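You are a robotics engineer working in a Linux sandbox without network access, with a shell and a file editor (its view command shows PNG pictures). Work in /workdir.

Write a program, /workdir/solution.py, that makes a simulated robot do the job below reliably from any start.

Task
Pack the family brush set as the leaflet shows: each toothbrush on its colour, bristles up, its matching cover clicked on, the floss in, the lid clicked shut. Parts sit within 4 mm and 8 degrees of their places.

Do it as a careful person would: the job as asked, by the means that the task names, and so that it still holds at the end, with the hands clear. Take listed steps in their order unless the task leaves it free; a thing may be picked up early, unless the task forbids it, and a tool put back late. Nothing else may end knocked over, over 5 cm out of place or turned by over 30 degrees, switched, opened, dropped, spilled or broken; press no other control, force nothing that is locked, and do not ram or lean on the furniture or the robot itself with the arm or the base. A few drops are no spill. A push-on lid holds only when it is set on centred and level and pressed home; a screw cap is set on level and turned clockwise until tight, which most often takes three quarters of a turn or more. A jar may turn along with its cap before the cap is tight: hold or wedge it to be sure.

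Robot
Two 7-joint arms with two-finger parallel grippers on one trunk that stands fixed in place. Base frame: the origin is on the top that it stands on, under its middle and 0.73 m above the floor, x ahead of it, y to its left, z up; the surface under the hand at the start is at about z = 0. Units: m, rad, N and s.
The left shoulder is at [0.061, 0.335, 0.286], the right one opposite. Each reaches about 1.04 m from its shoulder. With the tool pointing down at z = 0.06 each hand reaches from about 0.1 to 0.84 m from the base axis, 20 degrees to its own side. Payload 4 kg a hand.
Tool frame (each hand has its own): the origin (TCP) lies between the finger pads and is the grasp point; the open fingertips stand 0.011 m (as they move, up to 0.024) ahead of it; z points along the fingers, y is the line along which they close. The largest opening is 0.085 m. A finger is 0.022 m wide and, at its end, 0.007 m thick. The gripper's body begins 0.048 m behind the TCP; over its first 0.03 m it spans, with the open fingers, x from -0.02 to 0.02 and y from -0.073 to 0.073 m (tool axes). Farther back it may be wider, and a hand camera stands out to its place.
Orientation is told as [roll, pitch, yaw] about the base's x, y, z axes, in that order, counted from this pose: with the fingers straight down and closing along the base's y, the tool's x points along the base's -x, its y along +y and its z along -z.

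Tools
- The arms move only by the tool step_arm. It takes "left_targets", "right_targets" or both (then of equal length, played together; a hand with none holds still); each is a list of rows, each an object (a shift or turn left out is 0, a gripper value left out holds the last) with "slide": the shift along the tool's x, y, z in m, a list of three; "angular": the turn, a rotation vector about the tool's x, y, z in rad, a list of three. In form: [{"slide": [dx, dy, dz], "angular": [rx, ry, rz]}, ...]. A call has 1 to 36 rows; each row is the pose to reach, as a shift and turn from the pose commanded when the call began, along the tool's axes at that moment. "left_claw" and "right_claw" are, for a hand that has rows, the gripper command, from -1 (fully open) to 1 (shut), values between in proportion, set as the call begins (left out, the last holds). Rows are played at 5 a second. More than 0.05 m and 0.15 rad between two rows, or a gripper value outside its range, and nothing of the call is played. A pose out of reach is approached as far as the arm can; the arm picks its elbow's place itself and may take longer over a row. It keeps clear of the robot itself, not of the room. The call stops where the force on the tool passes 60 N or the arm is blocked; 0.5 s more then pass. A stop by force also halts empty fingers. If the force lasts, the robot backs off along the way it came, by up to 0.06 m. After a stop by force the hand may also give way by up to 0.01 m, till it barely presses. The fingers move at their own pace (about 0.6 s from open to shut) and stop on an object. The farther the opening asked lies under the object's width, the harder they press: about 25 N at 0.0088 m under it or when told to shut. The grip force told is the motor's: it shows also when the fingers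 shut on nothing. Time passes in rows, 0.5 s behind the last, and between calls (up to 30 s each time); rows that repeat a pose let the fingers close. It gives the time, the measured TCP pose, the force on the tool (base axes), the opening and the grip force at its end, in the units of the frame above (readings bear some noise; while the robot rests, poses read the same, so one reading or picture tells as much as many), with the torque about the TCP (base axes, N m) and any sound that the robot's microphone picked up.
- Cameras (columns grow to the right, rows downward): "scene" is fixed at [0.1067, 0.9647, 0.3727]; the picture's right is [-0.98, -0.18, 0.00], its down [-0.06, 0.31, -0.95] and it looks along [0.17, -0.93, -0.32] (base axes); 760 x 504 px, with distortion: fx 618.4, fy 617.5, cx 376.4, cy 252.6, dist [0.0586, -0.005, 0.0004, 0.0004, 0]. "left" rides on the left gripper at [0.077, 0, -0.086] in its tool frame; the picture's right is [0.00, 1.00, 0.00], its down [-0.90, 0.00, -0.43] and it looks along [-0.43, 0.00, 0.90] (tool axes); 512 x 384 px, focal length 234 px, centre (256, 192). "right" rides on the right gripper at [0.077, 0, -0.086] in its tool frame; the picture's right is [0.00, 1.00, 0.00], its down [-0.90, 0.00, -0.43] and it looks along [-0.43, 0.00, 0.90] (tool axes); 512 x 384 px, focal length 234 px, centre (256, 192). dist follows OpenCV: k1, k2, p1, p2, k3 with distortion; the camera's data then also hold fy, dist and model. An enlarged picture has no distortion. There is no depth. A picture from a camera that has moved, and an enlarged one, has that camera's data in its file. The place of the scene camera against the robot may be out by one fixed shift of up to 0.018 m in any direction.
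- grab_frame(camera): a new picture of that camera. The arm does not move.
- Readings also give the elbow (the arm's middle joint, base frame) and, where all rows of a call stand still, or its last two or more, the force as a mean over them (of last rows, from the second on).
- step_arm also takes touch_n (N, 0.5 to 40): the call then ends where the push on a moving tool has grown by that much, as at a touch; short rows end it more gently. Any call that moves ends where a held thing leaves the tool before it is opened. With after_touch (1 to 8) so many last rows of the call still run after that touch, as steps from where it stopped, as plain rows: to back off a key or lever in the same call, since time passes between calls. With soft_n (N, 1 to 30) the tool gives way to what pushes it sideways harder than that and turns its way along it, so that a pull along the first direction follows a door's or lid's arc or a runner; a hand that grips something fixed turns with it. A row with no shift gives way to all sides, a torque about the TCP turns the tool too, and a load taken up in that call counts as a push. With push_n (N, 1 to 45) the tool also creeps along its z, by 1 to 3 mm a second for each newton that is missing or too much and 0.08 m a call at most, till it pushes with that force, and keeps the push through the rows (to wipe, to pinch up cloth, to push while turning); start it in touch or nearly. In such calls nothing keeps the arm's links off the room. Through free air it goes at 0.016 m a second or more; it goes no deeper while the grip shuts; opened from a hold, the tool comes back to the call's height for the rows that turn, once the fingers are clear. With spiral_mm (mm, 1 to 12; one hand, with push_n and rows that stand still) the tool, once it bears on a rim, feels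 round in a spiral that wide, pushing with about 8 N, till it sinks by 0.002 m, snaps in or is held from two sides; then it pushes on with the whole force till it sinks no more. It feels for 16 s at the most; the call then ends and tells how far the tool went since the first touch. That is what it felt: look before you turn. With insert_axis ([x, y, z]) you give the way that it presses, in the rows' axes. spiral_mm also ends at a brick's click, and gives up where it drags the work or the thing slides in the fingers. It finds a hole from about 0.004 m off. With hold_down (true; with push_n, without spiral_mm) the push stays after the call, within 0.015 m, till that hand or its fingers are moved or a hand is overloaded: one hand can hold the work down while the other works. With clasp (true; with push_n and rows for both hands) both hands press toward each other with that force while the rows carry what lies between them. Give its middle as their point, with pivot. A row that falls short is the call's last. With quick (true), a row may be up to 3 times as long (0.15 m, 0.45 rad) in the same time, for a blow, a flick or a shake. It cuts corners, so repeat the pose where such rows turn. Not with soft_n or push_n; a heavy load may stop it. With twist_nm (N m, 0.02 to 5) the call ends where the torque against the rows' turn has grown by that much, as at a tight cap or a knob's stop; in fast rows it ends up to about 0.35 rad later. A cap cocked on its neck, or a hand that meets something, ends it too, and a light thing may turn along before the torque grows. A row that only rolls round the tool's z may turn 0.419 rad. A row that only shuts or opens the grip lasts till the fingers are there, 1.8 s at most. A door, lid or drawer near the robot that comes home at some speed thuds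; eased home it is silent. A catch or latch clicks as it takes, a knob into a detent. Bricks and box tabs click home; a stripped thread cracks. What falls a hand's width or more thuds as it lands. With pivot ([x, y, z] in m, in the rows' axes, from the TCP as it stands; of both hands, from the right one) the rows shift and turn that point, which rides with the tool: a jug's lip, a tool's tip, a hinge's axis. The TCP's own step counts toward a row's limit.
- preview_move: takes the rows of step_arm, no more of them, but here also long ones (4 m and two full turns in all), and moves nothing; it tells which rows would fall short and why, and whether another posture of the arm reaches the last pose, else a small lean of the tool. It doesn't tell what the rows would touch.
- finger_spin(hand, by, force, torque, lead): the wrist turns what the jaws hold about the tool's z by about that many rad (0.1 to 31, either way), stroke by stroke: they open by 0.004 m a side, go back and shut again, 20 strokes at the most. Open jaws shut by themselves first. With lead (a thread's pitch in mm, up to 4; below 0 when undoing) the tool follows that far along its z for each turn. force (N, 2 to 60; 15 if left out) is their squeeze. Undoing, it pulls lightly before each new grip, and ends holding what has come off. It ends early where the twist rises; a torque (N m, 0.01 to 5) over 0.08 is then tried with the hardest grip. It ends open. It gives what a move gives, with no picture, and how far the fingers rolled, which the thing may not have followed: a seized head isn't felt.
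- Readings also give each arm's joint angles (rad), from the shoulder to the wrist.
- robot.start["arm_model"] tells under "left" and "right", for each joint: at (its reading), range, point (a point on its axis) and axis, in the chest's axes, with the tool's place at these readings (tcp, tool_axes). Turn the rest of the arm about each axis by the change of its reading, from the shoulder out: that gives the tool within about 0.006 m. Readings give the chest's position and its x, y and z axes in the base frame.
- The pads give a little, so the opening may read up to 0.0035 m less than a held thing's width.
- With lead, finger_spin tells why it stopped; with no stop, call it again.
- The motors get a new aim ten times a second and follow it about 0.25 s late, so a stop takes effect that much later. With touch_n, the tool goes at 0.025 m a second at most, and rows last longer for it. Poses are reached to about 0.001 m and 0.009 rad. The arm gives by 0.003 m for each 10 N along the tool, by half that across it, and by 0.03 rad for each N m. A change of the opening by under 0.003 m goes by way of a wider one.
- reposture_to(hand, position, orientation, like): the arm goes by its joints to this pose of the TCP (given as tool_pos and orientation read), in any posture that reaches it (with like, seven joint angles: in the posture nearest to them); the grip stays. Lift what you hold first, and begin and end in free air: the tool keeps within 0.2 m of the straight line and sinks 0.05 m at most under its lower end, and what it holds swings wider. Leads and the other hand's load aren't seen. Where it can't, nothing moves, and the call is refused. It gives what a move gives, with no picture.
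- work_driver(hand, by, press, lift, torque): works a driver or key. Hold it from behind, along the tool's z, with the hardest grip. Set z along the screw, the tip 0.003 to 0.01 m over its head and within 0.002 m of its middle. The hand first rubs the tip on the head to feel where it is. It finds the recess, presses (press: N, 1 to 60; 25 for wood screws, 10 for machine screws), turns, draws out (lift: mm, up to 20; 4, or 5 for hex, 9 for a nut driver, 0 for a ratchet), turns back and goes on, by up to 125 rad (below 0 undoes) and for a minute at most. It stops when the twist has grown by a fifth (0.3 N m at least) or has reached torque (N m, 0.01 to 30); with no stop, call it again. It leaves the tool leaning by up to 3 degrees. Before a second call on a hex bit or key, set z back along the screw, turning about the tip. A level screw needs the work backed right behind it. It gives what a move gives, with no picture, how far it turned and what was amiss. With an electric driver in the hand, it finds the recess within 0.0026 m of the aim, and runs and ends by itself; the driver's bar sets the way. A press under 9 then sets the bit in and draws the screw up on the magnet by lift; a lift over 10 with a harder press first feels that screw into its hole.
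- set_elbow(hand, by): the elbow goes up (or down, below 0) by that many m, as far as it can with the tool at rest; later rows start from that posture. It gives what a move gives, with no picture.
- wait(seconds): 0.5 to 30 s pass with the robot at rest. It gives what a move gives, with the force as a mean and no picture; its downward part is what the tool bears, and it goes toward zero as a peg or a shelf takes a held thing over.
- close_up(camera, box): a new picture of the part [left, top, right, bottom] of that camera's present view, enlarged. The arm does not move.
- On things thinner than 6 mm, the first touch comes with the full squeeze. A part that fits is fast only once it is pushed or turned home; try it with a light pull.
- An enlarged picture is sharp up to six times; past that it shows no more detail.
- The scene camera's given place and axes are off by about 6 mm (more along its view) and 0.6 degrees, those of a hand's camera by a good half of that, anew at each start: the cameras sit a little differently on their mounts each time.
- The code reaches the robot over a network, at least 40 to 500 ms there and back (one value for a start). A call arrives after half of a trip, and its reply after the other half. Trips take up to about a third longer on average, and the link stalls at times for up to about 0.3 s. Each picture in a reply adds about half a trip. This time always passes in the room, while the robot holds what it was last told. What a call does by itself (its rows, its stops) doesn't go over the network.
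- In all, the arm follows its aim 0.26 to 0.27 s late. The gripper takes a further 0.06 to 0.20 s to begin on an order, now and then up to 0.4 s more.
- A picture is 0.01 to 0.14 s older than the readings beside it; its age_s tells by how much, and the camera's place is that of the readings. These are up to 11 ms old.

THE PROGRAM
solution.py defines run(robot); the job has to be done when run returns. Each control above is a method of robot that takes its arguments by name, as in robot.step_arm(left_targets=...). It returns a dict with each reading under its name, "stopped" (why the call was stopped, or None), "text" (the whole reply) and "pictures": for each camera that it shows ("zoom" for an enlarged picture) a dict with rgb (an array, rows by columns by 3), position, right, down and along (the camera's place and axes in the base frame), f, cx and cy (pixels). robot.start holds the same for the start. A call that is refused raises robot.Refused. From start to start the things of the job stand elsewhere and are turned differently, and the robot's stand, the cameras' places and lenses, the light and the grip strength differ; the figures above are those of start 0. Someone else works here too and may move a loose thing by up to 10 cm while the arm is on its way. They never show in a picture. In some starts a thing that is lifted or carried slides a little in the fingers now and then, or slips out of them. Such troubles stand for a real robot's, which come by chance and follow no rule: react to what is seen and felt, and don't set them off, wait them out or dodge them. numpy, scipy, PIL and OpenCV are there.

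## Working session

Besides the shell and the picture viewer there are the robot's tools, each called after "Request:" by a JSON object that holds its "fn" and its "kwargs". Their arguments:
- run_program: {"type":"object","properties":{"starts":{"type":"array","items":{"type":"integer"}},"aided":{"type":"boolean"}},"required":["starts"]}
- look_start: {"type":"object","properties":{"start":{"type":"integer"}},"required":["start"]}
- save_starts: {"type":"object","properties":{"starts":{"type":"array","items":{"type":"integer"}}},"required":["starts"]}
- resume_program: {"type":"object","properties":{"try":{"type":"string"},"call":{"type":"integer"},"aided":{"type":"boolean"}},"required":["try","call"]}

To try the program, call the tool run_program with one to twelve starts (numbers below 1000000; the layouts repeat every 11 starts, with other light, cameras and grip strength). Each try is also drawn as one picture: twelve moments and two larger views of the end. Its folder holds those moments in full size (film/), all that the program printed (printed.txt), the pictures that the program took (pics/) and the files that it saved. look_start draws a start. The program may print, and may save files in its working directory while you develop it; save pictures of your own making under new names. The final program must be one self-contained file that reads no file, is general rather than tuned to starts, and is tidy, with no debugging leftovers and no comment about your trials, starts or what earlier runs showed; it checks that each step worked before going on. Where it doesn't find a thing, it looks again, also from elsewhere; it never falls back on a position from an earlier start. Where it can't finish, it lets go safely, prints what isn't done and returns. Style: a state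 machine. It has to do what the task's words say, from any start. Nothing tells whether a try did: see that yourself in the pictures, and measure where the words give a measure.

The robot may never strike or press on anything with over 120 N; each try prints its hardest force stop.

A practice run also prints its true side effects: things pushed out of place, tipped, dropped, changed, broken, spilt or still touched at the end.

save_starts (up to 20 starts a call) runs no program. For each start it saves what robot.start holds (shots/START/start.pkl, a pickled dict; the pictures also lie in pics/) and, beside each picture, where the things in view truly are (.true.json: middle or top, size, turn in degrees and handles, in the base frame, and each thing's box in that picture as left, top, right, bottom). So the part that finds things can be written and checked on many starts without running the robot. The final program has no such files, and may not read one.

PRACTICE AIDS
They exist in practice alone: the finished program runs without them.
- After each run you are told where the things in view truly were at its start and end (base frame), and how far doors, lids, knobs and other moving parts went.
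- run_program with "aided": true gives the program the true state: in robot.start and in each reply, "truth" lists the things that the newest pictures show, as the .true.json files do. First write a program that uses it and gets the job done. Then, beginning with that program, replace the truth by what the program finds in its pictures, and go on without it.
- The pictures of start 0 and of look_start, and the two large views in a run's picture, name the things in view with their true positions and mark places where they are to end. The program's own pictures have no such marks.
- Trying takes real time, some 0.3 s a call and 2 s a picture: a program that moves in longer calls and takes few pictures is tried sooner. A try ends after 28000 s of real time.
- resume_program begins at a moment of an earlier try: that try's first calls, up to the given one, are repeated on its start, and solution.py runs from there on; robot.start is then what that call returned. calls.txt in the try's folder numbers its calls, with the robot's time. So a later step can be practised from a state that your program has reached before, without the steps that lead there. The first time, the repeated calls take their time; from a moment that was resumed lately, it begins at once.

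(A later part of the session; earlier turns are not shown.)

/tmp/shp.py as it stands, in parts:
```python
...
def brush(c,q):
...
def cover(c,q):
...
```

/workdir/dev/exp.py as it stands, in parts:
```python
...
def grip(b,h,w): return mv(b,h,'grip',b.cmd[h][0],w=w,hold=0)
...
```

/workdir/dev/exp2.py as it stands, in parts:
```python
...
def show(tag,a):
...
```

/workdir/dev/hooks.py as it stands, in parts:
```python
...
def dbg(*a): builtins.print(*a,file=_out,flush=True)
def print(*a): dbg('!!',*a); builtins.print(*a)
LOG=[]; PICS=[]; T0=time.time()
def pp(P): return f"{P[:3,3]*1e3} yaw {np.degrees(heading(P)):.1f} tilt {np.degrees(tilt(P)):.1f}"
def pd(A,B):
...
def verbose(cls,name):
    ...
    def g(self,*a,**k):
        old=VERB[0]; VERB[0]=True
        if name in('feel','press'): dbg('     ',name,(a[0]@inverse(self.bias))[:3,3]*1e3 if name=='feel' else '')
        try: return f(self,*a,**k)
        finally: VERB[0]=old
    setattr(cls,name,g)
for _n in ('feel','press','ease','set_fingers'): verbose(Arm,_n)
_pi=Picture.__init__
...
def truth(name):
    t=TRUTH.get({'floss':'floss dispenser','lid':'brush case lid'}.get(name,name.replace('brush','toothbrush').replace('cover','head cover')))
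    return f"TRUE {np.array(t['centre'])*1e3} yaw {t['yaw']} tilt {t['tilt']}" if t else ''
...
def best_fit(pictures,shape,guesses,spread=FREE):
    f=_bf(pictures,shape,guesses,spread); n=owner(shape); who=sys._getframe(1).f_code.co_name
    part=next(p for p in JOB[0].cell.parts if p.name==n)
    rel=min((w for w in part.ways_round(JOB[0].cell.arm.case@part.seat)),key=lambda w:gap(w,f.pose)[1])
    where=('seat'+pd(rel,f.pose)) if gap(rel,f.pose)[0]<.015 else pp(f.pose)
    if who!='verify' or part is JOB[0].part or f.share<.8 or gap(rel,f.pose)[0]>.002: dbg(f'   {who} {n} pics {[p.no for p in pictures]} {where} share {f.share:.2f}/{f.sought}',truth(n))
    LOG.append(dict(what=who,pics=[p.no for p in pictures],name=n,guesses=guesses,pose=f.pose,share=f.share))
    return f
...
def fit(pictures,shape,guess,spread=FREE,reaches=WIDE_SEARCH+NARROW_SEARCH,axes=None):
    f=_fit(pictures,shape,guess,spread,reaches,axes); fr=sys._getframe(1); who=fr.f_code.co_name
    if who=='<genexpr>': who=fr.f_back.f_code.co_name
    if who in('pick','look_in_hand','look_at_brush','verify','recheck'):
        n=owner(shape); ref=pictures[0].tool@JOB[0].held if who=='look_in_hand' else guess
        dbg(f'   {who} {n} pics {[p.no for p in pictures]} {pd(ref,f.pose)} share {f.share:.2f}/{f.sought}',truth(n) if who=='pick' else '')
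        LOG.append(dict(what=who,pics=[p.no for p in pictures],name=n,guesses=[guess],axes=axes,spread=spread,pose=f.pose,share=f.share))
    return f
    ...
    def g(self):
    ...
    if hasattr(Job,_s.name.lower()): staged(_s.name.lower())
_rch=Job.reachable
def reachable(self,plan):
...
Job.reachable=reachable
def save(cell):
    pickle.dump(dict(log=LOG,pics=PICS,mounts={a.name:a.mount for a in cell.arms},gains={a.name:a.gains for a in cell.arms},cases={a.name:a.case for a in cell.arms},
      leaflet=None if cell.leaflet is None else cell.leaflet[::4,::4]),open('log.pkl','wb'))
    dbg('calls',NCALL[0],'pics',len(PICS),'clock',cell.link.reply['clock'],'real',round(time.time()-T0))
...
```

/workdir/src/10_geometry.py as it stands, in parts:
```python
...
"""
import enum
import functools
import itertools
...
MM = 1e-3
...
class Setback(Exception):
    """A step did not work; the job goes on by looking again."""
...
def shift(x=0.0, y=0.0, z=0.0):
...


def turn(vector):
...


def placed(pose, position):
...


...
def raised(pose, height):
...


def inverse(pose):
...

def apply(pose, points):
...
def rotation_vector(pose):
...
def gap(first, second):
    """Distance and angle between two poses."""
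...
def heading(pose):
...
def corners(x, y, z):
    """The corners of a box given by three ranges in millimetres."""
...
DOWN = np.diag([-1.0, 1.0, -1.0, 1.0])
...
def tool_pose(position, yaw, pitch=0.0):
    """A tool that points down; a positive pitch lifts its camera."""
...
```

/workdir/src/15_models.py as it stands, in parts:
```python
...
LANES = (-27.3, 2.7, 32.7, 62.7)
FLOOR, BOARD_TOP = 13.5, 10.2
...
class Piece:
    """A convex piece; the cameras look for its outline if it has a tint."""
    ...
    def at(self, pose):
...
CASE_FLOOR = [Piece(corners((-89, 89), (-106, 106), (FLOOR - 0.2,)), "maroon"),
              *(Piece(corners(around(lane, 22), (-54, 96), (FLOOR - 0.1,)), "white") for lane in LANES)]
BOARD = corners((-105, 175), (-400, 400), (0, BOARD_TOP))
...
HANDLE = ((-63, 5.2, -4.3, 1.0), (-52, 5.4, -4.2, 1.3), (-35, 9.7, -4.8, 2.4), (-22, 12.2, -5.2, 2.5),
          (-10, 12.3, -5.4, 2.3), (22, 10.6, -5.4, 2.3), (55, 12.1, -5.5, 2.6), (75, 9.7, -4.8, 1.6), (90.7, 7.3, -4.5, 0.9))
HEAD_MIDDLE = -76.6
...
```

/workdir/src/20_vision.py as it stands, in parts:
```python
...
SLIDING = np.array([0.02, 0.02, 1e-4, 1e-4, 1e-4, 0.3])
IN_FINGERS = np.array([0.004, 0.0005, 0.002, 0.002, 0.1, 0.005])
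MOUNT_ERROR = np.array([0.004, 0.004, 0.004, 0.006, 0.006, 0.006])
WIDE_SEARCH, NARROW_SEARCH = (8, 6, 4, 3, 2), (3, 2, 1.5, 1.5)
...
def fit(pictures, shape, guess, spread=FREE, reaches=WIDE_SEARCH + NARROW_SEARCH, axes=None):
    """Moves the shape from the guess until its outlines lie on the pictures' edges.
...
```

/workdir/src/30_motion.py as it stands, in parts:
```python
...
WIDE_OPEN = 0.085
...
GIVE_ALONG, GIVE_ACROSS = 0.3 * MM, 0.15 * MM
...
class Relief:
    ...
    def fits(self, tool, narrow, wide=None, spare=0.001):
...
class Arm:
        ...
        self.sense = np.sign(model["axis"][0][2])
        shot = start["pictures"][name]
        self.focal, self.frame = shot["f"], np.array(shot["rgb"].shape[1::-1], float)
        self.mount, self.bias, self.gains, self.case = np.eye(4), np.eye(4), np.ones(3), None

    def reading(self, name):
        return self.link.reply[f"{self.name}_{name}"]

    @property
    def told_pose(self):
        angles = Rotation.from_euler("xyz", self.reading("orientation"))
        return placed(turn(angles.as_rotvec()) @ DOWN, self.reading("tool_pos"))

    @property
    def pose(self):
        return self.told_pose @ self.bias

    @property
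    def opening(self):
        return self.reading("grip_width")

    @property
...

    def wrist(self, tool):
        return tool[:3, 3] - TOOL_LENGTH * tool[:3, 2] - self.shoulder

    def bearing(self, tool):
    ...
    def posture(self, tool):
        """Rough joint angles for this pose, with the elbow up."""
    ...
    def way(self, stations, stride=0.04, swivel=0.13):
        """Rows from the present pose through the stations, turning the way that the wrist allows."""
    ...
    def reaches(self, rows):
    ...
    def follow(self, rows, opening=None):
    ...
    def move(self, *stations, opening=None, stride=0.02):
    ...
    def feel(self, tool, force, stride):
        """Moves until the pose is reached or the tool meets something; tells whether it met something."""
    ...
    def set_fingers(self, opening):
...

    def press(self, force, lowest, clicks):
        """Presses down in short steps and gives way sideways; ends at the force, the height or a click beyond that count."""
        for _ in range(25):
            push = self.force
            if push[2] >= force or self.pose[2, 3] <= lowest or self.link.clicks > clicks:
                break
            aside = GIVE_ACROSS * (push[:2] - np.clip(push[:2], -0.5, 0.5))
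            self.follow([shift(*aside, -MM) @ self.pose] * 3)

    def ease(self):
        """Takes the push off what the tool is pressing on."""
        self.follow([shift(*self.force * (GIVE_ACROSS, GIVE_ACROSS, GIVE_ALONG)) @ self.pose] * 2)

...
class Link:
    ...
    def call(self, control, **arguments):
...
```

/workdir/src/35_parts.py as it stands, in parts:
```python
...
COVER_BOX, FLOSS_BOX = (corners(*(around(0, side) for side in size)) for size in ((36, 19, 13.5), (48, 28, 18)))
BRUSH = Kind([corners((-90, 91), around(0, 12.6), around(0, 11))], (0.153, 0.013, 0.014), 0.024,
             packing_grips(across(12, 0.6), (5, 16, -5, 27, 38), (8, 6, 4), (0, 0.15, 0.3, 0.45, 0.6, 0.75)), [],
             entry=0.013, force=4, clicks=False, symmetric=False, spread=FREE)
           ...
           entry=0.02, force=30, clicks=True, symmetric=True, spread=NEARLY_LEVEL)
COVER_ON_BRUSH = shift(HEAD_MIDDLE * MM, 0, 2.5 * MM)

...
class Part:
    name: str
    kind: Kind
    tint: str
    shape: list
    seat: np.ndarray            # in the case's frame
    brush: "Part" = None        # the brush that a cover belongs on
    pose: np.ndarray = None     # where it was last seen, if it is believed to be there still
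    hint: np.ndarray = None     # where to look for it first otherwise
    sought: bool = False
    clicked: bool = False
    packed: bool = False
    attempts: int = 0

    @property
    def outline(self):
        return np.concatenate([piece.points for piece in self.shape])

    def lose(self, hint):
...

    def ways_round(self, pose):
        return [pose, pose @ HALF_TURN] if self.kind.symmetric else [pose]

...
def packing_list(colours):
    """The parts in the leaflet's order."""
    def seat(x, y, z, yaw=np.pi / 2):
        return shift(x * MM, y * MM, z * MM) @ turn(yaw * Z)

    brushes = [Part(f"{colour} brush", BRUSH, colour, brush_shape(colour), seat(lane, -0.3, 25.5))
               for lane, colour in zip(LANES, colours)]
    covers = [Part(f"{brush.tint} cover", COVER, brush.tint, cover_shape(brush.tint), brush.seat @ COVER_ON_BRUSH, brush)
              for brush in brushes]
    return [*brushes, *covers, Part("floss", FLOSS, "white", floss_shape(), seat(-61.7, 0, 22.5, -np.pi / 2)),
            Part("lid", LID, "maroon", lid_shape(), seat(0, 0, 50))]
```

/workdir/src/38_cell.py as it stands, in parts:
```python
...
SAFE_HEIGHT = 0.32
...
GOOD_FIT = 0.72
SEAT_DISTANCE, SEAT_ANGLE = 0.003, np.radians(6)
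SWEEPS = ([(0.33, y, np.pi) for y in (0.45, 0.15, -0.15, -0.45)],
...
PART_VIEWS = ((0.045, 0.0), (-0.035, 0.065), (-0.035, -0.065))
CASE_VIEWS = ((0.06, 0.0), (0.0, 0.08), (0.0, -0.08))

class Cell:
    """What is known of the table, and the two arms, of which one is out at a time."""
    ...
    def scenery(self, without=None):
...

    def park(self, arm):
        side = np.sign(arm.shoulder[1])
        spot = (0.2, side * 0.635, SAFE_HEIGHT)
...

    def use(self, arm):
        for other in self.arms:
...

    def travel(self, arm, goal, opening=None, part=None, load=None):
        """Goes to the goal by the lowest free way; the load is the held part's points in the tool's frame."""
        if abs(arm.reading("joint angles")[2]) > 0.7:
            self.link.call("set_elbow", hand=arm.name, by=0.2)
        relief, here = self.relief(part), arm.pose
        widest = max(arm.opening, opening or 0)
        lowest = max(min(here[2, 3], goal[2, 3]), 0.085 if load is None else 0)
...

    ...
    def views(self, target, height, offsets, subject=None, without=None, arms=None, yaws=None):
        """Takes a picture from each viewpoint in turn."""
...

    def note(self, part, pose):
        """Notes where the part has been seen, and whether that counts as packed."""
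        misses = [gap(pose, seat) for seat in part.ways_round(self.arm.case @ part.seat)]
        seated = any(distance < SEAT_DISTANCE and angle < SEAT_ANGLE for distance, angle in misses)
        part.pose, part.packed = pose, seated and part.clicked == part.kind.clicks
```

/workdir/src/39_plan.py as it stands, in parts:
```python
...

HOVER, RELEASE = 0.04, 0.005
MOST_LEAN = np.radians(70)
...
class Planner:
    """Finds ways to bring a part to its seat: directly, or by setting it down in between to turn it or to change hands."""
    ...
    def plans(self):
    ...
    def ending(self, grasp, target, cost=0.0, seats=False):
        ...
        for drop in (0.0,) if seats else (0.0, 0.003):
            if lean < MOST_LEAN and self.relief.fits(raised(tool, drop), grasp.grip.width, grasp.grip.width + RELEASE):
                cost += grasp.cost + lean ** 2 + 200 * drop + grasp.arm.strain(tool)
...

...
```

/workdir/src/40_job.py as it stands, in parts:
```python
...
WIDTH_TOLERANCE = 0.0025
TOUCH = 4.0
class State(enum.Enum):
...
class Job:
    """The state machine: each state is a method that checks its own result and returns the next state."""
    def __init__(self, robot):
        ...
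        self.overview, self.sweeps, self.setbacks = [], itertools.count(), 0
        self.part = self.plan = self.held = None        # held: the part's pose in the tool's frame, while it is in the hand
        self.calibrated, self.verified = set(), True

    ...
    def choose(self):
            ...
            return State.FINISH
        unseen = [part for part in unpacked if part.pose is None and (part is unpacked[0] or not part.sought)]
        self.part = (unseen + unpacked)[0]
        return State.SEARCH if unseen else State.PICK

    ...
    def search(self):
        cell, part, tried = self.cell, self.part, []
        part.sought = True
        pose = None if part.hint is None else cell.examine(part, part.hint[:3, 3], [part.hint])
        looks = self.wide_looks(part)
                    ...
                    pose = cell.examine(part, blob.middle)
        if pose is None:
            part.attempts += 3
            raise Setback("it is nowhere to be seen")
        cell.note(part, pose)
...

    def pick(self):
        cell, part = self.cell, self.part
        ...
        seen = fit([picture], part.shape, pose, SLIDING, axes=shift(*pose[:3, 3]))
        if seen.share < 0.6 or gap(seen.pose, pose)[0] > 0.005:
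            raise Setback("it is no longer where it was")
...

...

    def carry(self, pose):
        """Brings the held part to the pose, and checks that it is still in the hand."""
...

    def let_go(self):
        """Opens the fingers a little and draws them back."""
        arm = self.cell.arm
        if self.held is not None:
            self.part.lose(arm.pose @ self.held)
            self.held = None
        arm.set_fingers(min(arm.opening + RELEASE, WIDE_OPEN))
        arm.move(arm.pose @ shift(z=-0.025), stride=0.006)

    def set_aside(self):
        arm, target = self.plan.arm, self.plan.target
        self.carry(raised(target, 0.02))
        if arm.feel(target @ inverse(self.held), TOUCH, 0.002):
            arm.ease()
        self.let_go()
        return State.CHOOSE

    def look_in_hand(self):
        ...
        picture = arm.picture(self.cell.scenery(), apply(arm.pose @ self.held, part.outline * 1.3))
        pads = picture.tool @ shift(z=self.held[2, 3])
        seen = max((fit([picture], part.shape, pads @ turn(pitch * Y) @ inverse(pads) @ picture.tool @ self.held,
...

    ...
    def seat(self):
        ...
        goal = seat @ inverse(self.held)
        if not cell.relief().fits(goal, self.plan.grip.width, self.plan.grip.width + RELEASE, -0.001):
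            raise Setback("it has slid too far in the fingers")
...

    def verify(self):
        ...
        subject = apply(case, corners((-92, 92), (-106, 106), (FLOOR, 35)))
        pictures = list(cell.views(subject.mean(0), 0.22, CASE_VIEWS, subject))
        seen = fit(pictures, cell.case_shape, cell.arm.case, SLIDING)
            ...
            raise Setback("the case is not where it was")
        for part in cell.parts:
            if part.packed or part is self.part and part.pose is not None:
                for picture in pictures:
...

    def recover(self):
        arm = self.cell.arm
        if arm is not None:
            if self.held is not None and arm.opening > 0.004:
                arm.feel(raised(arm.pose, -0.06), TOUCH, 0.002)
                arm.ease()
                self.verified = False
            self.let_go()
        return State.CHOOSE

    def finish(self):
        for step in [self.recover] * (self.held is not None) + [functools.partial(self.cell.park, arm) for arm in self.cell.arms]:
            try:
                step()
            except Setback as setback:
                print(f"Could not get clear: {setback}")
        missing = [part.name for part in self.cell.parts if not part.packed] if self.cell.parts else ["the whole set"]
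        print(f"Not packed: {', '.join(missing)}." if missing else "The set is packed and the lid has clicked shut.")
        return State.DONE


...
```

View /tmp/m.png

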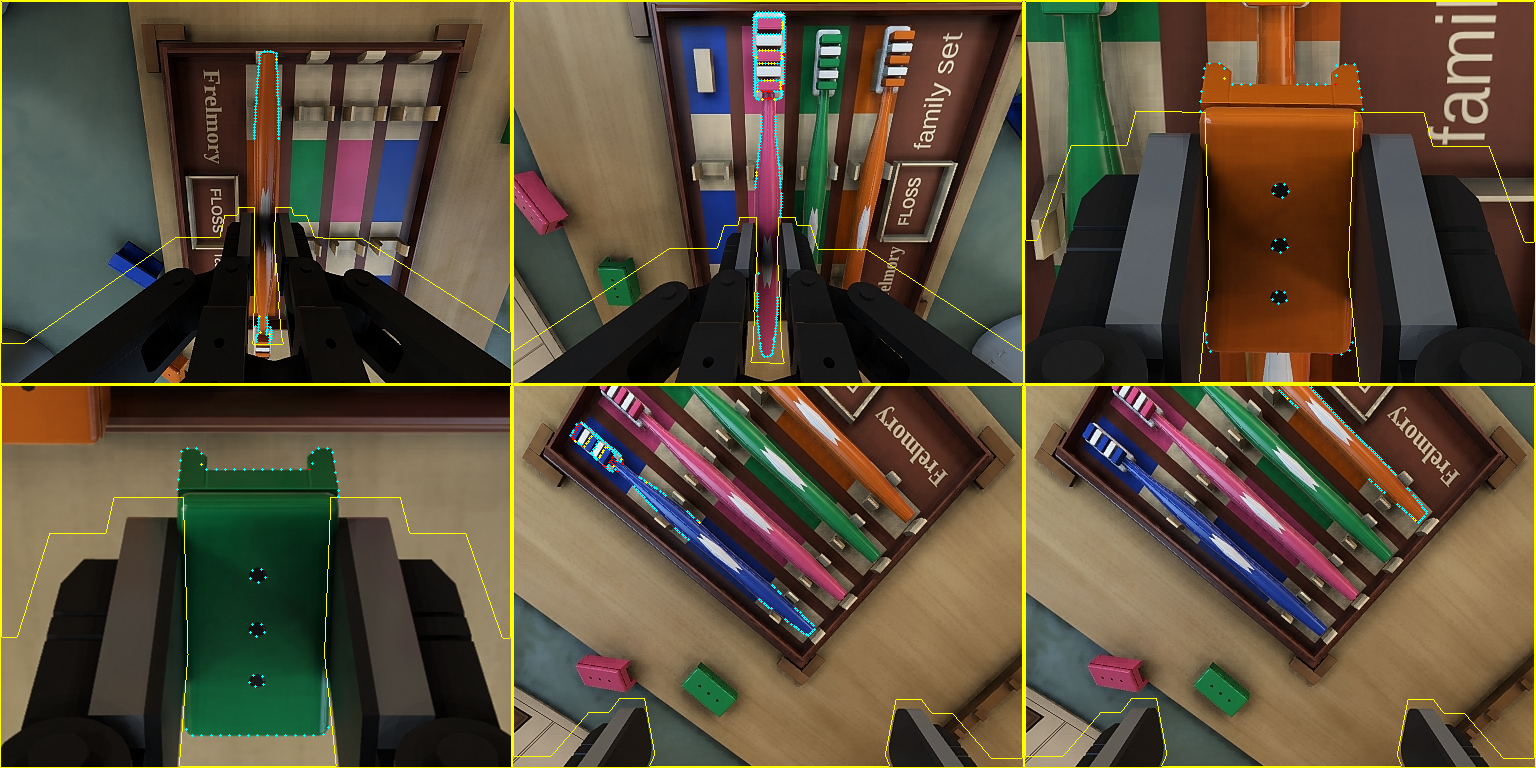

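```bash
cd /workdir; python - <<'E'
def edit(f,*pairs):
    s=open(f).read()
    for a,b in pairs:
        if isinstance(a,tuple):
            i=s.index(a[0]); j=s.index(a[1],i) if a[1] else len(s); s=s[:i]+b+s[j:]
        else:
            assert a in s,(f,a); s=s.replace(a,b)
    open(f,'w').write(s)
import inspect
open('dev/ed.py','w').write('''def edit(f,*pairs):
    f='/workdir/'+f; s=open(f).read()
    for a,b in pairs:
        if isinstance(a,tuple):
            i=s.index(a[0]); j=s.index(a[1],i) if a[1] else len(s); s=s[:i]+b+s[j:]
        else:
            assert a in s,(f,a); s=s.replace(a,b)
    open(f,'w').write(s)
''')
edit('src/10_geometry.py',("import enum\n","import contextlib\nimport enum\n"))
edit('src/15_models.py',
 ('''(FLOOR - 0.1,)), "white") for lane in LANES)]''','''(FLOOR - 0.1,)), "white") for lane in LANES),
              Piece(corners((-78, -45), (-27, 27), (FLOOR, 18)), "white")]'''))
edit('src/20_vision.py',("IN_FINGERS = np.array([0.004, 0.0005, 0.002, 0.002, 0.1, 0.005])\n",
 "HELD = np.array([0.0004, 0.0004, 0.0003, 0.002, 0.004, 0.004])\nSLID = np.array([0.004, 0.0004, 0.003, 0.002, 0.1, 0.004])\n"))
edit('src/30_motion.py',
 (('    def press(self','    def ease('),'''    def steer(self, tool):
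        """Takes out what is left of a small error, which friction in the joints leaves after a move."""
        for _ in range(3):
            if np.linalg.norm(self.pose[:2, 3] - tool[:2, 3]) > 0.4 * MM:
                self.follow([tool] * 2)

    def press(self, force, lowest, clicks):
        """Presses down in short steps and gives way sideways; ends at the force, the height or a click beyond that count."""
        for _ in range(25):
            push = self.force
            if push[2] >= force or self.pose[2, 3] <= lowest or self.link.clicks > clicks:
                break
            aside = GIVE_ACROSS * (push[:2] - np.clip(push[:2], -1, 1))
            self.follow([shift(*aside, -1.2 * MM) @ self.pose] * 2)

'''),
 ('''    def wrist(self, tool):''','''    @property
    def askew(self):
        """Whether the elbow has wandered far from its upright plane."""
        return abs(self.reading("joint angles")[2]) > 0.7

    def wrist(self, tool):'''))
edit('src/35_parts.py',
 ("(8, 6, 4), (0, 0.15","(8, 6, 4, 2.5), (0, 0.15"),
 ("shift(HEAD_MIDDLE * MM, 0, 2.5 * MM)","shift(HEAD_MIDDLE * MM, 0, 1.6 * MM)\nCOVERED_BRUSH = replace(BRUSH, solids=[*BRUSH.solids, apply(COVER_ON_BRUSH, COVER_BOX)], blob=(0.185, 0.02, -0.002))"),
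 ("seat(0, 0, 50)","seat(0, 0, 48.8)"),("seat(lane, -0.3, 25.5)","seat(lane, -0.2, 25.5)"),
 ('''    def ways_round(self, pose):''','''    def put_on(self, cover):
        """From now on, this brush and its cover are one part."""
        self.name, self.kind = f"covered {self.name}", COVERED_BRUSH
        self.shape = self.shape[:len(HANDLE) - 1] + [piece.at(COVER_ON_BRUSH) for piece in cover.shape]

    def ways_round(self, pose):'''))
edit('src/38_cell.py',
 ("CASE_VIEWS = ((0.06, 0.0), (0.0, 0.08), (0.0, -0.08))","CASE_VIEWS = ((-0.1, 0.0), (-0.04, 0.08), (-0.04, -0.08))"),
 (('    def park(self','    def use('),'''    def parking_pose(self, arm):
        spot = (0.2, np.copysign(0.635, arm.shoulder[1]), SAFE_HEIGHT)
        return tool_pose(spot, np.pi + arm.bearing(tool_pose(spot, 0)))

    def unwind(self, arm):
        """Parks the arm by way of its joints, which also gives it back its usual posture."""
        with contextlib.suppress(Setback):
            arm.move(raised(arm.pose, max(SAFE_HEIGHT - arm.pose[2, 3], 0)))
        goal = self.parking_pose(arm)
        self.link.call("reposture_to", hand=arm.name, position=goal[:3, 3].tolist(),
                       orientation=[0.0, 0.0, float(heading(goal @ DOWN))], like=list(map(float, arm.posture(goal))))

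    def park(self, arm):
        try:
            self.travel(arm, self.parking_pose(arm), WIDE_OPEN)
        except Setback:
            self.unwind(arm)

'''),
 ('''        if abs(arm.reading("joint angles")[2]) > 0.7:
            self.link.call("set_elbow", hand=arm.name, by=0.2)
        relief, here = self.relief(part), arm.pose
''','''        if arm.askew:
            self.link.call("set_elbow", hand=arm.name, by=0.2)
        if arm.askew and load is None:
            self.unwind(arm)
        relief, here = self.relief(), arm.pose
'''),
 ("opening=None, part=None, load=None","opening=None, load=None"),
 ("SEAT_DISTANCE, SEAT_ANGLE = 0.003,","SEAT_DISTANCE, SEAT_ANGLE = 0.0032,"),
 (('    def note(self',None),'''    def note(self, part, pose):
        """Notes where the part has been seen, and whether that counts as packed."""
        misses = [gap(pose, seat) for seat in part.ways_round(self.seat(part, self.arm))]
        seated = any(distance < SEAT_DISTANCE and angle < SEAT_ANGLE for distance, angle in misses)
        part.pose, part.packed = pose, seated and part.clicked == part.kind.clicks
        if part.packed and part.brush:
            part.brush.put_on(part)
            self.parts.remove(part)


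'''))
edit('src/39_plan.py',("HOVER, RELEASE = 0.04, 0.005","HOVER, RELEASE = 0.04, 0.004"),
 ("grasp.grip.width + RELEASE):","grasp.grip.width + RELEASE / 2):"))
edit('src/40_job.py',
 ('''        self.part = (unseen + unpacked)[0]
''','''        self.part = self.part if self.part in unseen else (unseen + unpacked)[0]
'''),
 ('''(part is unpacked[0] or not part.sought)]''','''(part is unpacked[0] or not part.missing)]'''),
 ('''        part.sought = True
''',''),
 ('''        if pose is None:
            part.attempts += 3
''','''        part.missing = pose is None
        if part.missing:
            part.attempts += 3
'''),
 (('    def pick(self','    def carry('),'''    def make_plan(self):
        """The best of the planner's plans that the arm's own preview agrees with."""
        refused = set()
        for plan in itertools.islice(Planner(self.cell, self.part).plans(), 300):
            arm, start, end = plan.arm, self.part.pose @ plan.grip.tool, plan.target @ plan.grip.tool
            if (arm, plan.grip) not in refused:
                self.cell.use(arm)
                way_in = [raised(start, 0.1), start @ shift(z=-HOVER), start, raised(start, 0.03)]
                if not arm.reaches(arm.way(way_in)):
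                    refused.add((arm, plan.grip))
                elif arm.reaches(arm.way([*way_in, raised(end, 0.03), end])):
                    return plan
        self.part.lose(self.part.pose)
        raise Setback("no grip reaches it")

    def pick(self):
        cell, part = self.cell, self.part
        part.attempts += 1
        plan = self.plan = self.make_plan()
        arm, pose = plan.arm, part.pose
        cell.travel(arm, pose @ plan.grip.tool @ shift(z=-HOVER), plan.opening)
        part.lose(pose)
        picture = arm.picture(cell.scenery(), apply(pose, part.outline * 1.3))
        seen = fit([picture], part.shape, pose, SLIDING, axes=shift(*pose[:3, 3]))
        if seen.share < 0.6 or gap(seen.pose, pose)[0] > 0.005:
            raise Setback("it is no longer where it was")
        tool = seen.pose @ plan.grip.tool
        for back in (0.028, 0.02):
            arm.move(tool @ shift(z=-back))
        if arm.feel(tool, 2 * TOUCH, 0.003):
            raise Setback("the fingers met something")
        arm.set_fingers(0.0)
        if abs(arm.opening - plan.grip.width) > WIDTH_TOLERANCE:
            raise Setback(f"the fingers closed to {arm.opening / MM:.1f} mm")
        error = inverse(arm.pose) @ tool
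        self.held = placed(turn(rotation_vector(error) * Y), error[:3, 3] * (1, 0, 1)) @ inverse(plan.grip.tool)
        self.source, part.clicked = seen.pose, False
        arm.move(raised(arm.pose, 0.016), stride=0.005)
        return State.SEAT if plan.seats else State.SET_ASIDE

'''),
 ("self.part = self.plan = self.held = None        # held:","self.part = self.plan = self.source = None\n        self.held = None        #"),
 (('    def let_go(self','    def set_aside('),'''    def let_go(self):
        """Opens the fingers a little and draws them back."""
        arm = self.cell.arm
        if self.held is not None:
            self.part.lose(arm.pose @ self.held)
            self.held = None
        arm.set_fingers(min(arm.opening + RELEASE, WIDE_OPEN))
        if arm.pose[2, 3] < 0.12:
            arm.move(arm.pose @ shift(z=-0.025), stride=0.006)

'''),
 ('''        arm, target = self.plan.arm, self.plan.target
''','''        arm, target = self.plan.arm, self.plan.target
        self.source = self.source if target is not self.source else None
'''),
 (('''        pads = picture.tool''','''        if seen.share'''),'''        pads, expected = picture.tool @ shift(z=self.held[2, 3]), picture.tool @ self.held
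        seen = fit([picture], part.shape, expected, HELD, NARROW_SEARCH, pads)
        slid = max((fit([picture], part.shape, pads @ turn(pitch * Y) @ inverse(pads) @ expected, SLID, axes=pads)
                    for pitch in (0, -0.15, 0.15)), key=lambda each: each.merit)
        if slid.share > seen.share + 0.06 or gap(seen.pose, expected)[0] > 0.0015:
            seen = slid
'''),
 (('''        if not cell.relief().fits(goal''','''        self.let_go()
        part.pose'''),'''        if not cell.relief().fits(goal, self.plan.grip.width - 0.002, spare=0):
            raise Setback("it has slid too far in the fingers")
        arm.move(raised(goal, 0.028), raised(goal, kind.entry + 0.008), stride=0.01)
        for height in (0.005, 0.002):
            arm.move(raised(goal, kind.entry + height))
        clicks, self.verified, self.source = cell.link.clicks, False, None
        arm.feel(raised(goal, 0.0005), TOUCH, 0.0015)
        arm.press(kind.force, goal[2, 3] - 0.004, clicks)
        arm.ease()
        part.clicked = kind.clicks and cell.link.clicks > clicks
        if part.clicked and part.brush:
            # The brush lies loosely in its lane and now goes with the cover, so both can be centred.
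            arm.steer(shift(*((arm.case @ part.seat)[:2, 3] - (arm.pose @ self.held)[:2, 3])) @ arm.pose)
            part.brush.pose = arm.case @ part.brush.seat
'''),
 ("cell.views(subject.mean(0), 0.22, CASE_VIEWS","cell.views(subject.mean(0), 0.24, CASE_VIEWS"),
 ("        for part in cell.parts:\n            if part.packed or","        for part in cell.parts[::-1]:\n            if part.packed or"),
 (('    def recover(self','    def finish('),'''    def recover(self):
        """A part that is still in the hand goes back to where it came from, or else is lowered where it is."""
        arm = self.cell.arm
        if self.held is not None:
            self.verified = self.verified and not self.plan.seats
            if arm.opening > 0.004 and self.source is not None:
                self.plan, self.held = replace(self.plan, target=self.source), inverse(self.plan.grip.tool)
                return State.SET_ASIDE
            if arm.opening > 0.004:
                with contextlib.suppress(Setback):
                    arm.feel(raised(arm.pose, 0.02 - arm.pose[2, 3]), TOUCH, 0.002)
                    arm.ease()
        if arm is not None:
            with contextlib.suppress(Setback):
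                self.let_go()
        return State.CHOOSE

'''),
 ('''        for step in [self.recover] * (self.held is not None) + [functools.partial(self.cell.park, arm) for arm in self.cell.arms]:
            try:
                step()
            except Setback as setback:
                print(f"Could not get clear: {setback}")
''','''        if self.held is not None:
            self.source = None
            self.recover()
        for arm in sorted(self.cell.arms, key=lambda arm: arm is not self.cell.arm):
            try:
                self.cell.park(arm)
            except Setback as setback:
                print(f"Could not park the {arm.name} arm: {setback}")
'''))
edit('src/35_parts.py',("    sought: bool = False\n","    missing: bool = False\n"))
edit('dev/hooks.py',(('_rch=Job.reachable','def save('),'''_mp=Job.make_plan
def make_plan(self):
    t=time.time(); n=NCALL[0]; plan=_mp(self); g=plan.grip.tool
    dbg('   plan',plan.arm.name,f'cost {plan.cost:.1f} grip',g[:3,3]*1e3,'z',np.round(g[:3,2],2).tolist(),'x',np.round(g[:3,0],2).tolist(),f'w {plan.grip.width*1e3:.0f} open {plan.opening*1e3:.0f}','SEAT' if plan.seats else 'aside '+pp(plan.target),f'({NCALL[0]-n} calls)'); return plan
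Job.make_plan=make_plan
_lh=Job.look_in_hand
def look_in_hand(self):
    a=self.held
    try: _lh(self)
    finally: dbg('   in hand: chosen',pd(a,self.held),[f"{l['share']:.2f}" for l in LOG[-4:]],'slid',pd(self.plan.arm.pose@a,max(LOG[-3:],key=lambda l:l['share'])['pose']),'pic',len(PICS)-1,'bias',self.plan.arm.bias[:3,3]*1e3)
Job.look_in_hand=look_in_hand
_uw=Cell.unwind
def unwind(self,arm):
    q=arm.reading('joint angles'); t=self.link.reply['clock']; _uw(self,arm); dbg('   unwind',arm.name,q,arm.reading('joint angles'),round(self.link.reply['clock']-t))
Cell.unwind=unwind
'''),
 ("        dbg(f'   {who} {n} pics {[p.no for p in pictures]} {pd(ref,f.pose)} share","        if who!='look_in_hand' and (n!='case' or f.share<.8): dbg(f'   {who} {n} pics {[p.no for p in pictures]} {pd(ref,f.pose)} share"),
 ("truth(n) if who=='pick' else '')","truth(n)+f' bias {pictures[0].arm.bias[:3,3]*1e3}' if who=='pick' else '')"),
 ("('feel','press','ease','set_fingers')","('feel','press','ease','set_fingers','steer')"),
 ("if name in('feel','press'): dbg('     ',name,(a[0]@inverse(self.bias))[:3,3]*1e3 if name=='feel' else '')","if name in('feel','steer'): dbg('      step',name,(a[0]@inverse(self.bias))[:3,3]*1e3)"),
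 ("t=TRUTH.get({","name=name.replace('covered ',''); t=TRUTH.get({"),
 ("f.share<.8 or gap(rel","f.share<.75 or gap(rel"))
E
./build; cat > /workdir/dev/show.sh <<'E'
#!/bin/bash
# show.sh run start [from-regex] [lines]
sed -n "/${3:-^PICK}/,\$p" /workdir/runs/$(printf %03d $1)_start$2/debug.txt | grep -v "  step" | cut -c1-${W:-190} | head -${4:-200}
E
chmod +x dev/show.sh
```

```text
(no output)
```

Request:
{"fn": "run_program", "kwargs": {"starts": [0,1,3,6], "aided": true}}

```text
start 0: the program ran to its end; ended at 882 s after 712 calls; force stops 0; side effects: none; picture: runs/017_start0/film.png
truly, at the start (base frame, m): blue toothbrush middle [0.265, 0.429, 0.026], turned -90.0 degrees; pink toothbrush middle [0.365, 0.429, 0.026], turned -90.0 degrees; green toothbrush middle [0.215, 0.429, 0.026], turned -90.0 degrees; orange toothbrush middle [0.315, 0.429, 0.026], turned -90.0 degrees; floss dispenser middle [0.433, 0.367, 0.019], turned -70.0 degrees; blue head cover middle [0.149, 0.122, 0.01], turned 140.0 degrees; pink head cover middle [0.456, 0.17, 0.015], turned 127.0 degrees; green head cover middle [0.417, 0.235, 0.017], turned 87.0 degrees; orange head cover middle [0.164, 0.023, 0.015], turned 177.0 degrees; brush case lid middle [0.345, -0.161, 0.032], turned 28.0 degrees; brush case middle [0.275, 0.17, 0.019], turned -90.0 degrees; brush set board middle [0.31, 0.17, 0.012], turned -90.0 degrees; brush set leaflet middle [0.606, 0.216, 0.133], turned -87.0 degrees
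truly, at the end (base frame, m): blue toothbrush middle [0.337, 0.172, 0.026], turned -90.0 degrees; pink toothbrush middle [0.307, 0.171, 0.026], turned -91.0 degrees; green toothbrush middle [0.277, 0.17, 0.026], turned -91.0 degrees; orange toothbrush middle [0.247, 0.172, 0.026], turned -90.0 degrees; floss dispenser middle [0.433, 0.367, 0.019], turned -70.0 degrees; blue head cover middle [0.338, 0.095, 0.028], turned -90.0 degrees; pink head cover middle [0.306, 0.094, 0.028], turned 89.0 degrees; green head cover middle [0.276, 0.093, 0.028], turned 89.0 degrees; orange head cover middle [0.247, 0.096, 0.028], turned -91.0 degrees; brush case lid middle [0.345, -0.161, 0.032], turned 28.0 degrees
Could not set it down, to take it anew (orange cover): it has slipped
Could not put it in its place and press it home (blue cover): the right arm fell short by 4 mm and 0.00 rad
Could not take it (blue brush): no grip reaches it
Could not take it (blue brush): no grip reaches it
Could not take it (blue brush): no grip reaches it
Could not take it (blue brush): no grip reaches it
Could not put it in its place and press it home (blue cover): its brush is not where it was
Could not take it (blue brush): no grip reaches it
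Could not take it (blue brush): no grip reaches it
Could not take it (blue brush): no grip reaches it
Not packed: blue brush, blue cover, floss, lid.

start 1: the program ran to its end; ended at 688 s after 583 calls; force stops 0; side effects: none; picture: runs/017_start1/film.png
truly, at the start (base frame, m): blue toothbrush middle [0.265, 0.429, 0.026], turned -90.0 degrees; pink toothbrush middle [0.365, 0.429, 0.026], turned -90.0 degrees; green toothbrush middle [0.215, 0.429, 0.026], turned -90.0 degrees; orange toothbrush middle [0.315, 0.429, 0.026], turned -90.0 degrees; floss dispenser middle [0.085, 0.231, 0.009], turned -175.0 degrees; blue head cover middle [0.42, 0.084, 0.017], turned 29.0 degrees; pink head cover middle [0.455, 0.171, 0.015], turned 133.0 degrees; green head cover middle [0.281, 0.304, 0.017], turned -176.0 degrees; orange head cover middle [0.428, 0.422, 0.017], turned 103.0 degrees; brush case lid middle [0.331, -0.159, 0.032], turned 30.0 degrees; brush set leaflet middle [0.603, 0.283, 0.133], turned -88.0 degrees; brush set board middle [0.31, 0.17, 0.012], turned -90.0 degrees; brush case middle [0.275, 0.17, 0.019], turned -90.0 degrees; slip printer middle [0.425, 0.94, 0.064], turned -90.0 degrees
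truly, at the end (base frame, m): blue toothbrush middle [0.338, 0.17, 0.026], turned -91.0 degrees; pink toothbrush middle [0.308, 0.17, 0.026], turned -91.0 degrees; green toothbrush middle [0.277, 0.169, 0.028], turned -90.0 degrees; orange toothbrush middle [0.248, 0.17, 0.026], turned -91.0 degrees; floss dispenser middle [0.085, 0.231, 0.009], turned -175.0 degrees; blue head cover middle [0.42, 0.084, 0.017], turned 29.0 degrees; pink head cover middle [0.307, 0.093, 0.028], turned -90.0 degrees; green head cover middle [0.276, 0.092, 0.03], turned 89.0 degrees; orange head cover middle [0.247, 0.093, 0.028], turned -91.0 degrees; brush case lid middle [0.331, -0.159, 0.032], turned 30.0 degrees
Could not take it (covered green brush): no grip reaches it
Could not take it (covered green brush): no grip reaches it
Could not take it (covered green brush): no grip reaches it
Could not take it (covered green brush): no grip reaches it
Could not take it (covered green brush): no grip reaches it
Could not take it (covered green brush): no grip reaches it
Could not take it (covered green brush): no grip reaches it
Not packed: covered green brush, blue cover, floss, lid.

start 3: the program ran to its end; ended at 970 s after 871 calls; force stops 0; side effects: none; picture: runs/017_start3/film.png
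truly, at the start (base frame, m): blue toothbrush middle [0.265, 0.229, 0.026], turned -90.0 degrees; pink toothbrush middle [0.365, 0.229, 0.026], turned -90.0 degrees; green toothbrush middle [0.215, 0.229, 0.026], turned -90.0 degrees; orange toothbrush middle [0.315, 0.229, 0.026], turned -90.0 degrees; blue head cover middle [0.455, -0.054, 0.015], turned -135.0 degrees; pink head cover middle [0.386, -0.226, 0.017], turned 69.0 degrees; green head cover middle [0.465, -0.226, 0.01], turned 110.0 degrees; orange head cover middle [0.466, 0.199, 0.01], turned 102.0 degrees; brush case lid middle [0.248, -0.38, 0.03], turned -164.0 degrees; brush case middle [0.275, -0.03, 0.019], turned -90.0 degrees; brush set board middle [0.31, -0.03, 0.012], turned -90.0 degrees; brush set leaflet middle [0.603, 0.039, 0.133], turned -94.0 degrees; slip printer middle [0.425, 0.74, 0.064], turned -90.0 degrees; blue plug middle [0.258, 0.672, 0.006], turned -90.0 degrees
truly, at the end (base frame, m): blue toothbrush middle [0.337, -0.029, 0.026], turned -90.0 degrees; pink toothbrush middle [0.308, -0.029, 0.026], turned -90.0 degrees; green toothbrush middle [0.277, -0.028, 0.026], turned -90.0 degrees; orange toothbrush middle [0.247, -0.03, 0.026], turned -91.0 degrees; floss dispenser middle [0.213, -0.03, 0.023], turned -90.0 degrees; blue head cover middle [0.338, -0.106, 0.028], turned -90.0 degrees; pink head cover middle [0.308, -0.105, 0.028], turned 89.0 degrees; green head cover middle [0.277, -0.105, 0.028], turned -90.0 degrees; orange head cover middle [0.246, -0.107, 0.028], turned -90.0 degrees; brush case lid middle [0.248, -0.38, 0.03], turned -164.0 degrees; blue plug middle [0.258, 0.672, 0.006], turned -90.0 degrees; slip printer middle [0.425, 0.74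, 0.064], turned -90.0 degrees
Could not put it in its place and press it home (pink cover): the left arm fell short by 5 mm and 0.01 rad
Could not put it in its place and press it home (blue cover): the left arm fell short by 5 mm and 0.00 rad
Could not take it (covered green brush): no grip reaches it
Could not take it (covered green brush): no grip reaches it
Could not find a part and measure how it lies (covered green brush): it is nowhere to be seen
Could not find a part and measure how it lies (covered green brush): it is nowhere to be seen
Not packed: covered green brush, lid.

start 6: the program ran to its end; ended at 540 s after 504 calls; force stops 0; side effects: none; picture: runs/017_start6/film.png
truly, at the start (base frame, m): blue toothbrush middle [0.265, 0.229, 0.026], turned -90.0 degrees; pink toothbrush middle [0.365, 0.229, 0.026], turned -90.0 degrees; green toothbrush middle [0.215, 0.229, 0.026], turned -90.0 degrees; orange toothbrush middle [0.315, 0.229, 0.026], turned -90.0 degrees; floss dispenser middle [0.416, 0.274, 0.019], turned 133.0 degrees; blue head cover middle [0.462, 0.006, 0.01], turned -82.0 degrees; pink head cover middle [0.136, 0.041, 0.007], turned 64.0 degrees; green head cover middle [0.33, -0.168, 0.017], turned -31.0 degrees; orange head cover middle [0.144, -0.112, 0.007], turned -50.0 degrees; brush case lid middle [0.337, -0.358, 0.032], turned 66.0 degrees; slip printer middle [0.425, 0.74, 0.064], turned -90.0 degrees; brush set leaflet middle [0.591, -0.004, 0.133], turned -89.0 degrees; brush set board middle [0.31, -0.03, 0.012], turned -90.0 degrees; brush case middle [0.275, -0.03, 0.019], turned -90.0 degrees; blue plug middle [0.258, 0.672, 0.006], turned -90.0 degrees
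truly, at the end (base frame, m): blue toothbrush middle [0.338, -0.03, 0.026], turned -90.0 degrees; pink toothbrush middle [0.308, -0.029, 0.026], turned -90.0 degrees; green toothbrush middle [0.278, -0.03, 0.026], turned -89.0 degrees; orange toothbrush middle [0.248, -0.028, 0.026], turned -90.0 degrees; floss dispenser middle [0.416, 0.274, 0.019], turned 133.0 degrees; blue head cover middle [0.462, 0.006, 0.01], turned -82.0 degrees; pink head cover middle [0.136, 0.041, 0.007], turned 64.0 degrees; green head cover middle [0.279, -0.106, 0.028], turned -89.0 degrees; orange head cover middle [0.248, -0.105, 0.028], turned -90.0 degrees; brush case lid middle [0.337, -0.358, 0.032], turned 66.0 degrees; slip printer middle [0.425, 0.74, 0.064], turned -90.0 degrees
Could not put it in its place and press it home (green cover): the left arm fell short by 4 mm and 0.00 rad
Could not take it (green brush): no grip reaches it
Could not take it (green brush): no grip reaches it
Could not take it (green brush): no grip reaches it
Could not take it (green brush): no grip reaches it
Could not take it (green brush): no grip reaches it
Could not take it (green brush): no grip reaches it
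Could not take it (green brush): no grip reaches it
Not packed: green brush, green cover, pink cover, blue cover, floss, lid.
```

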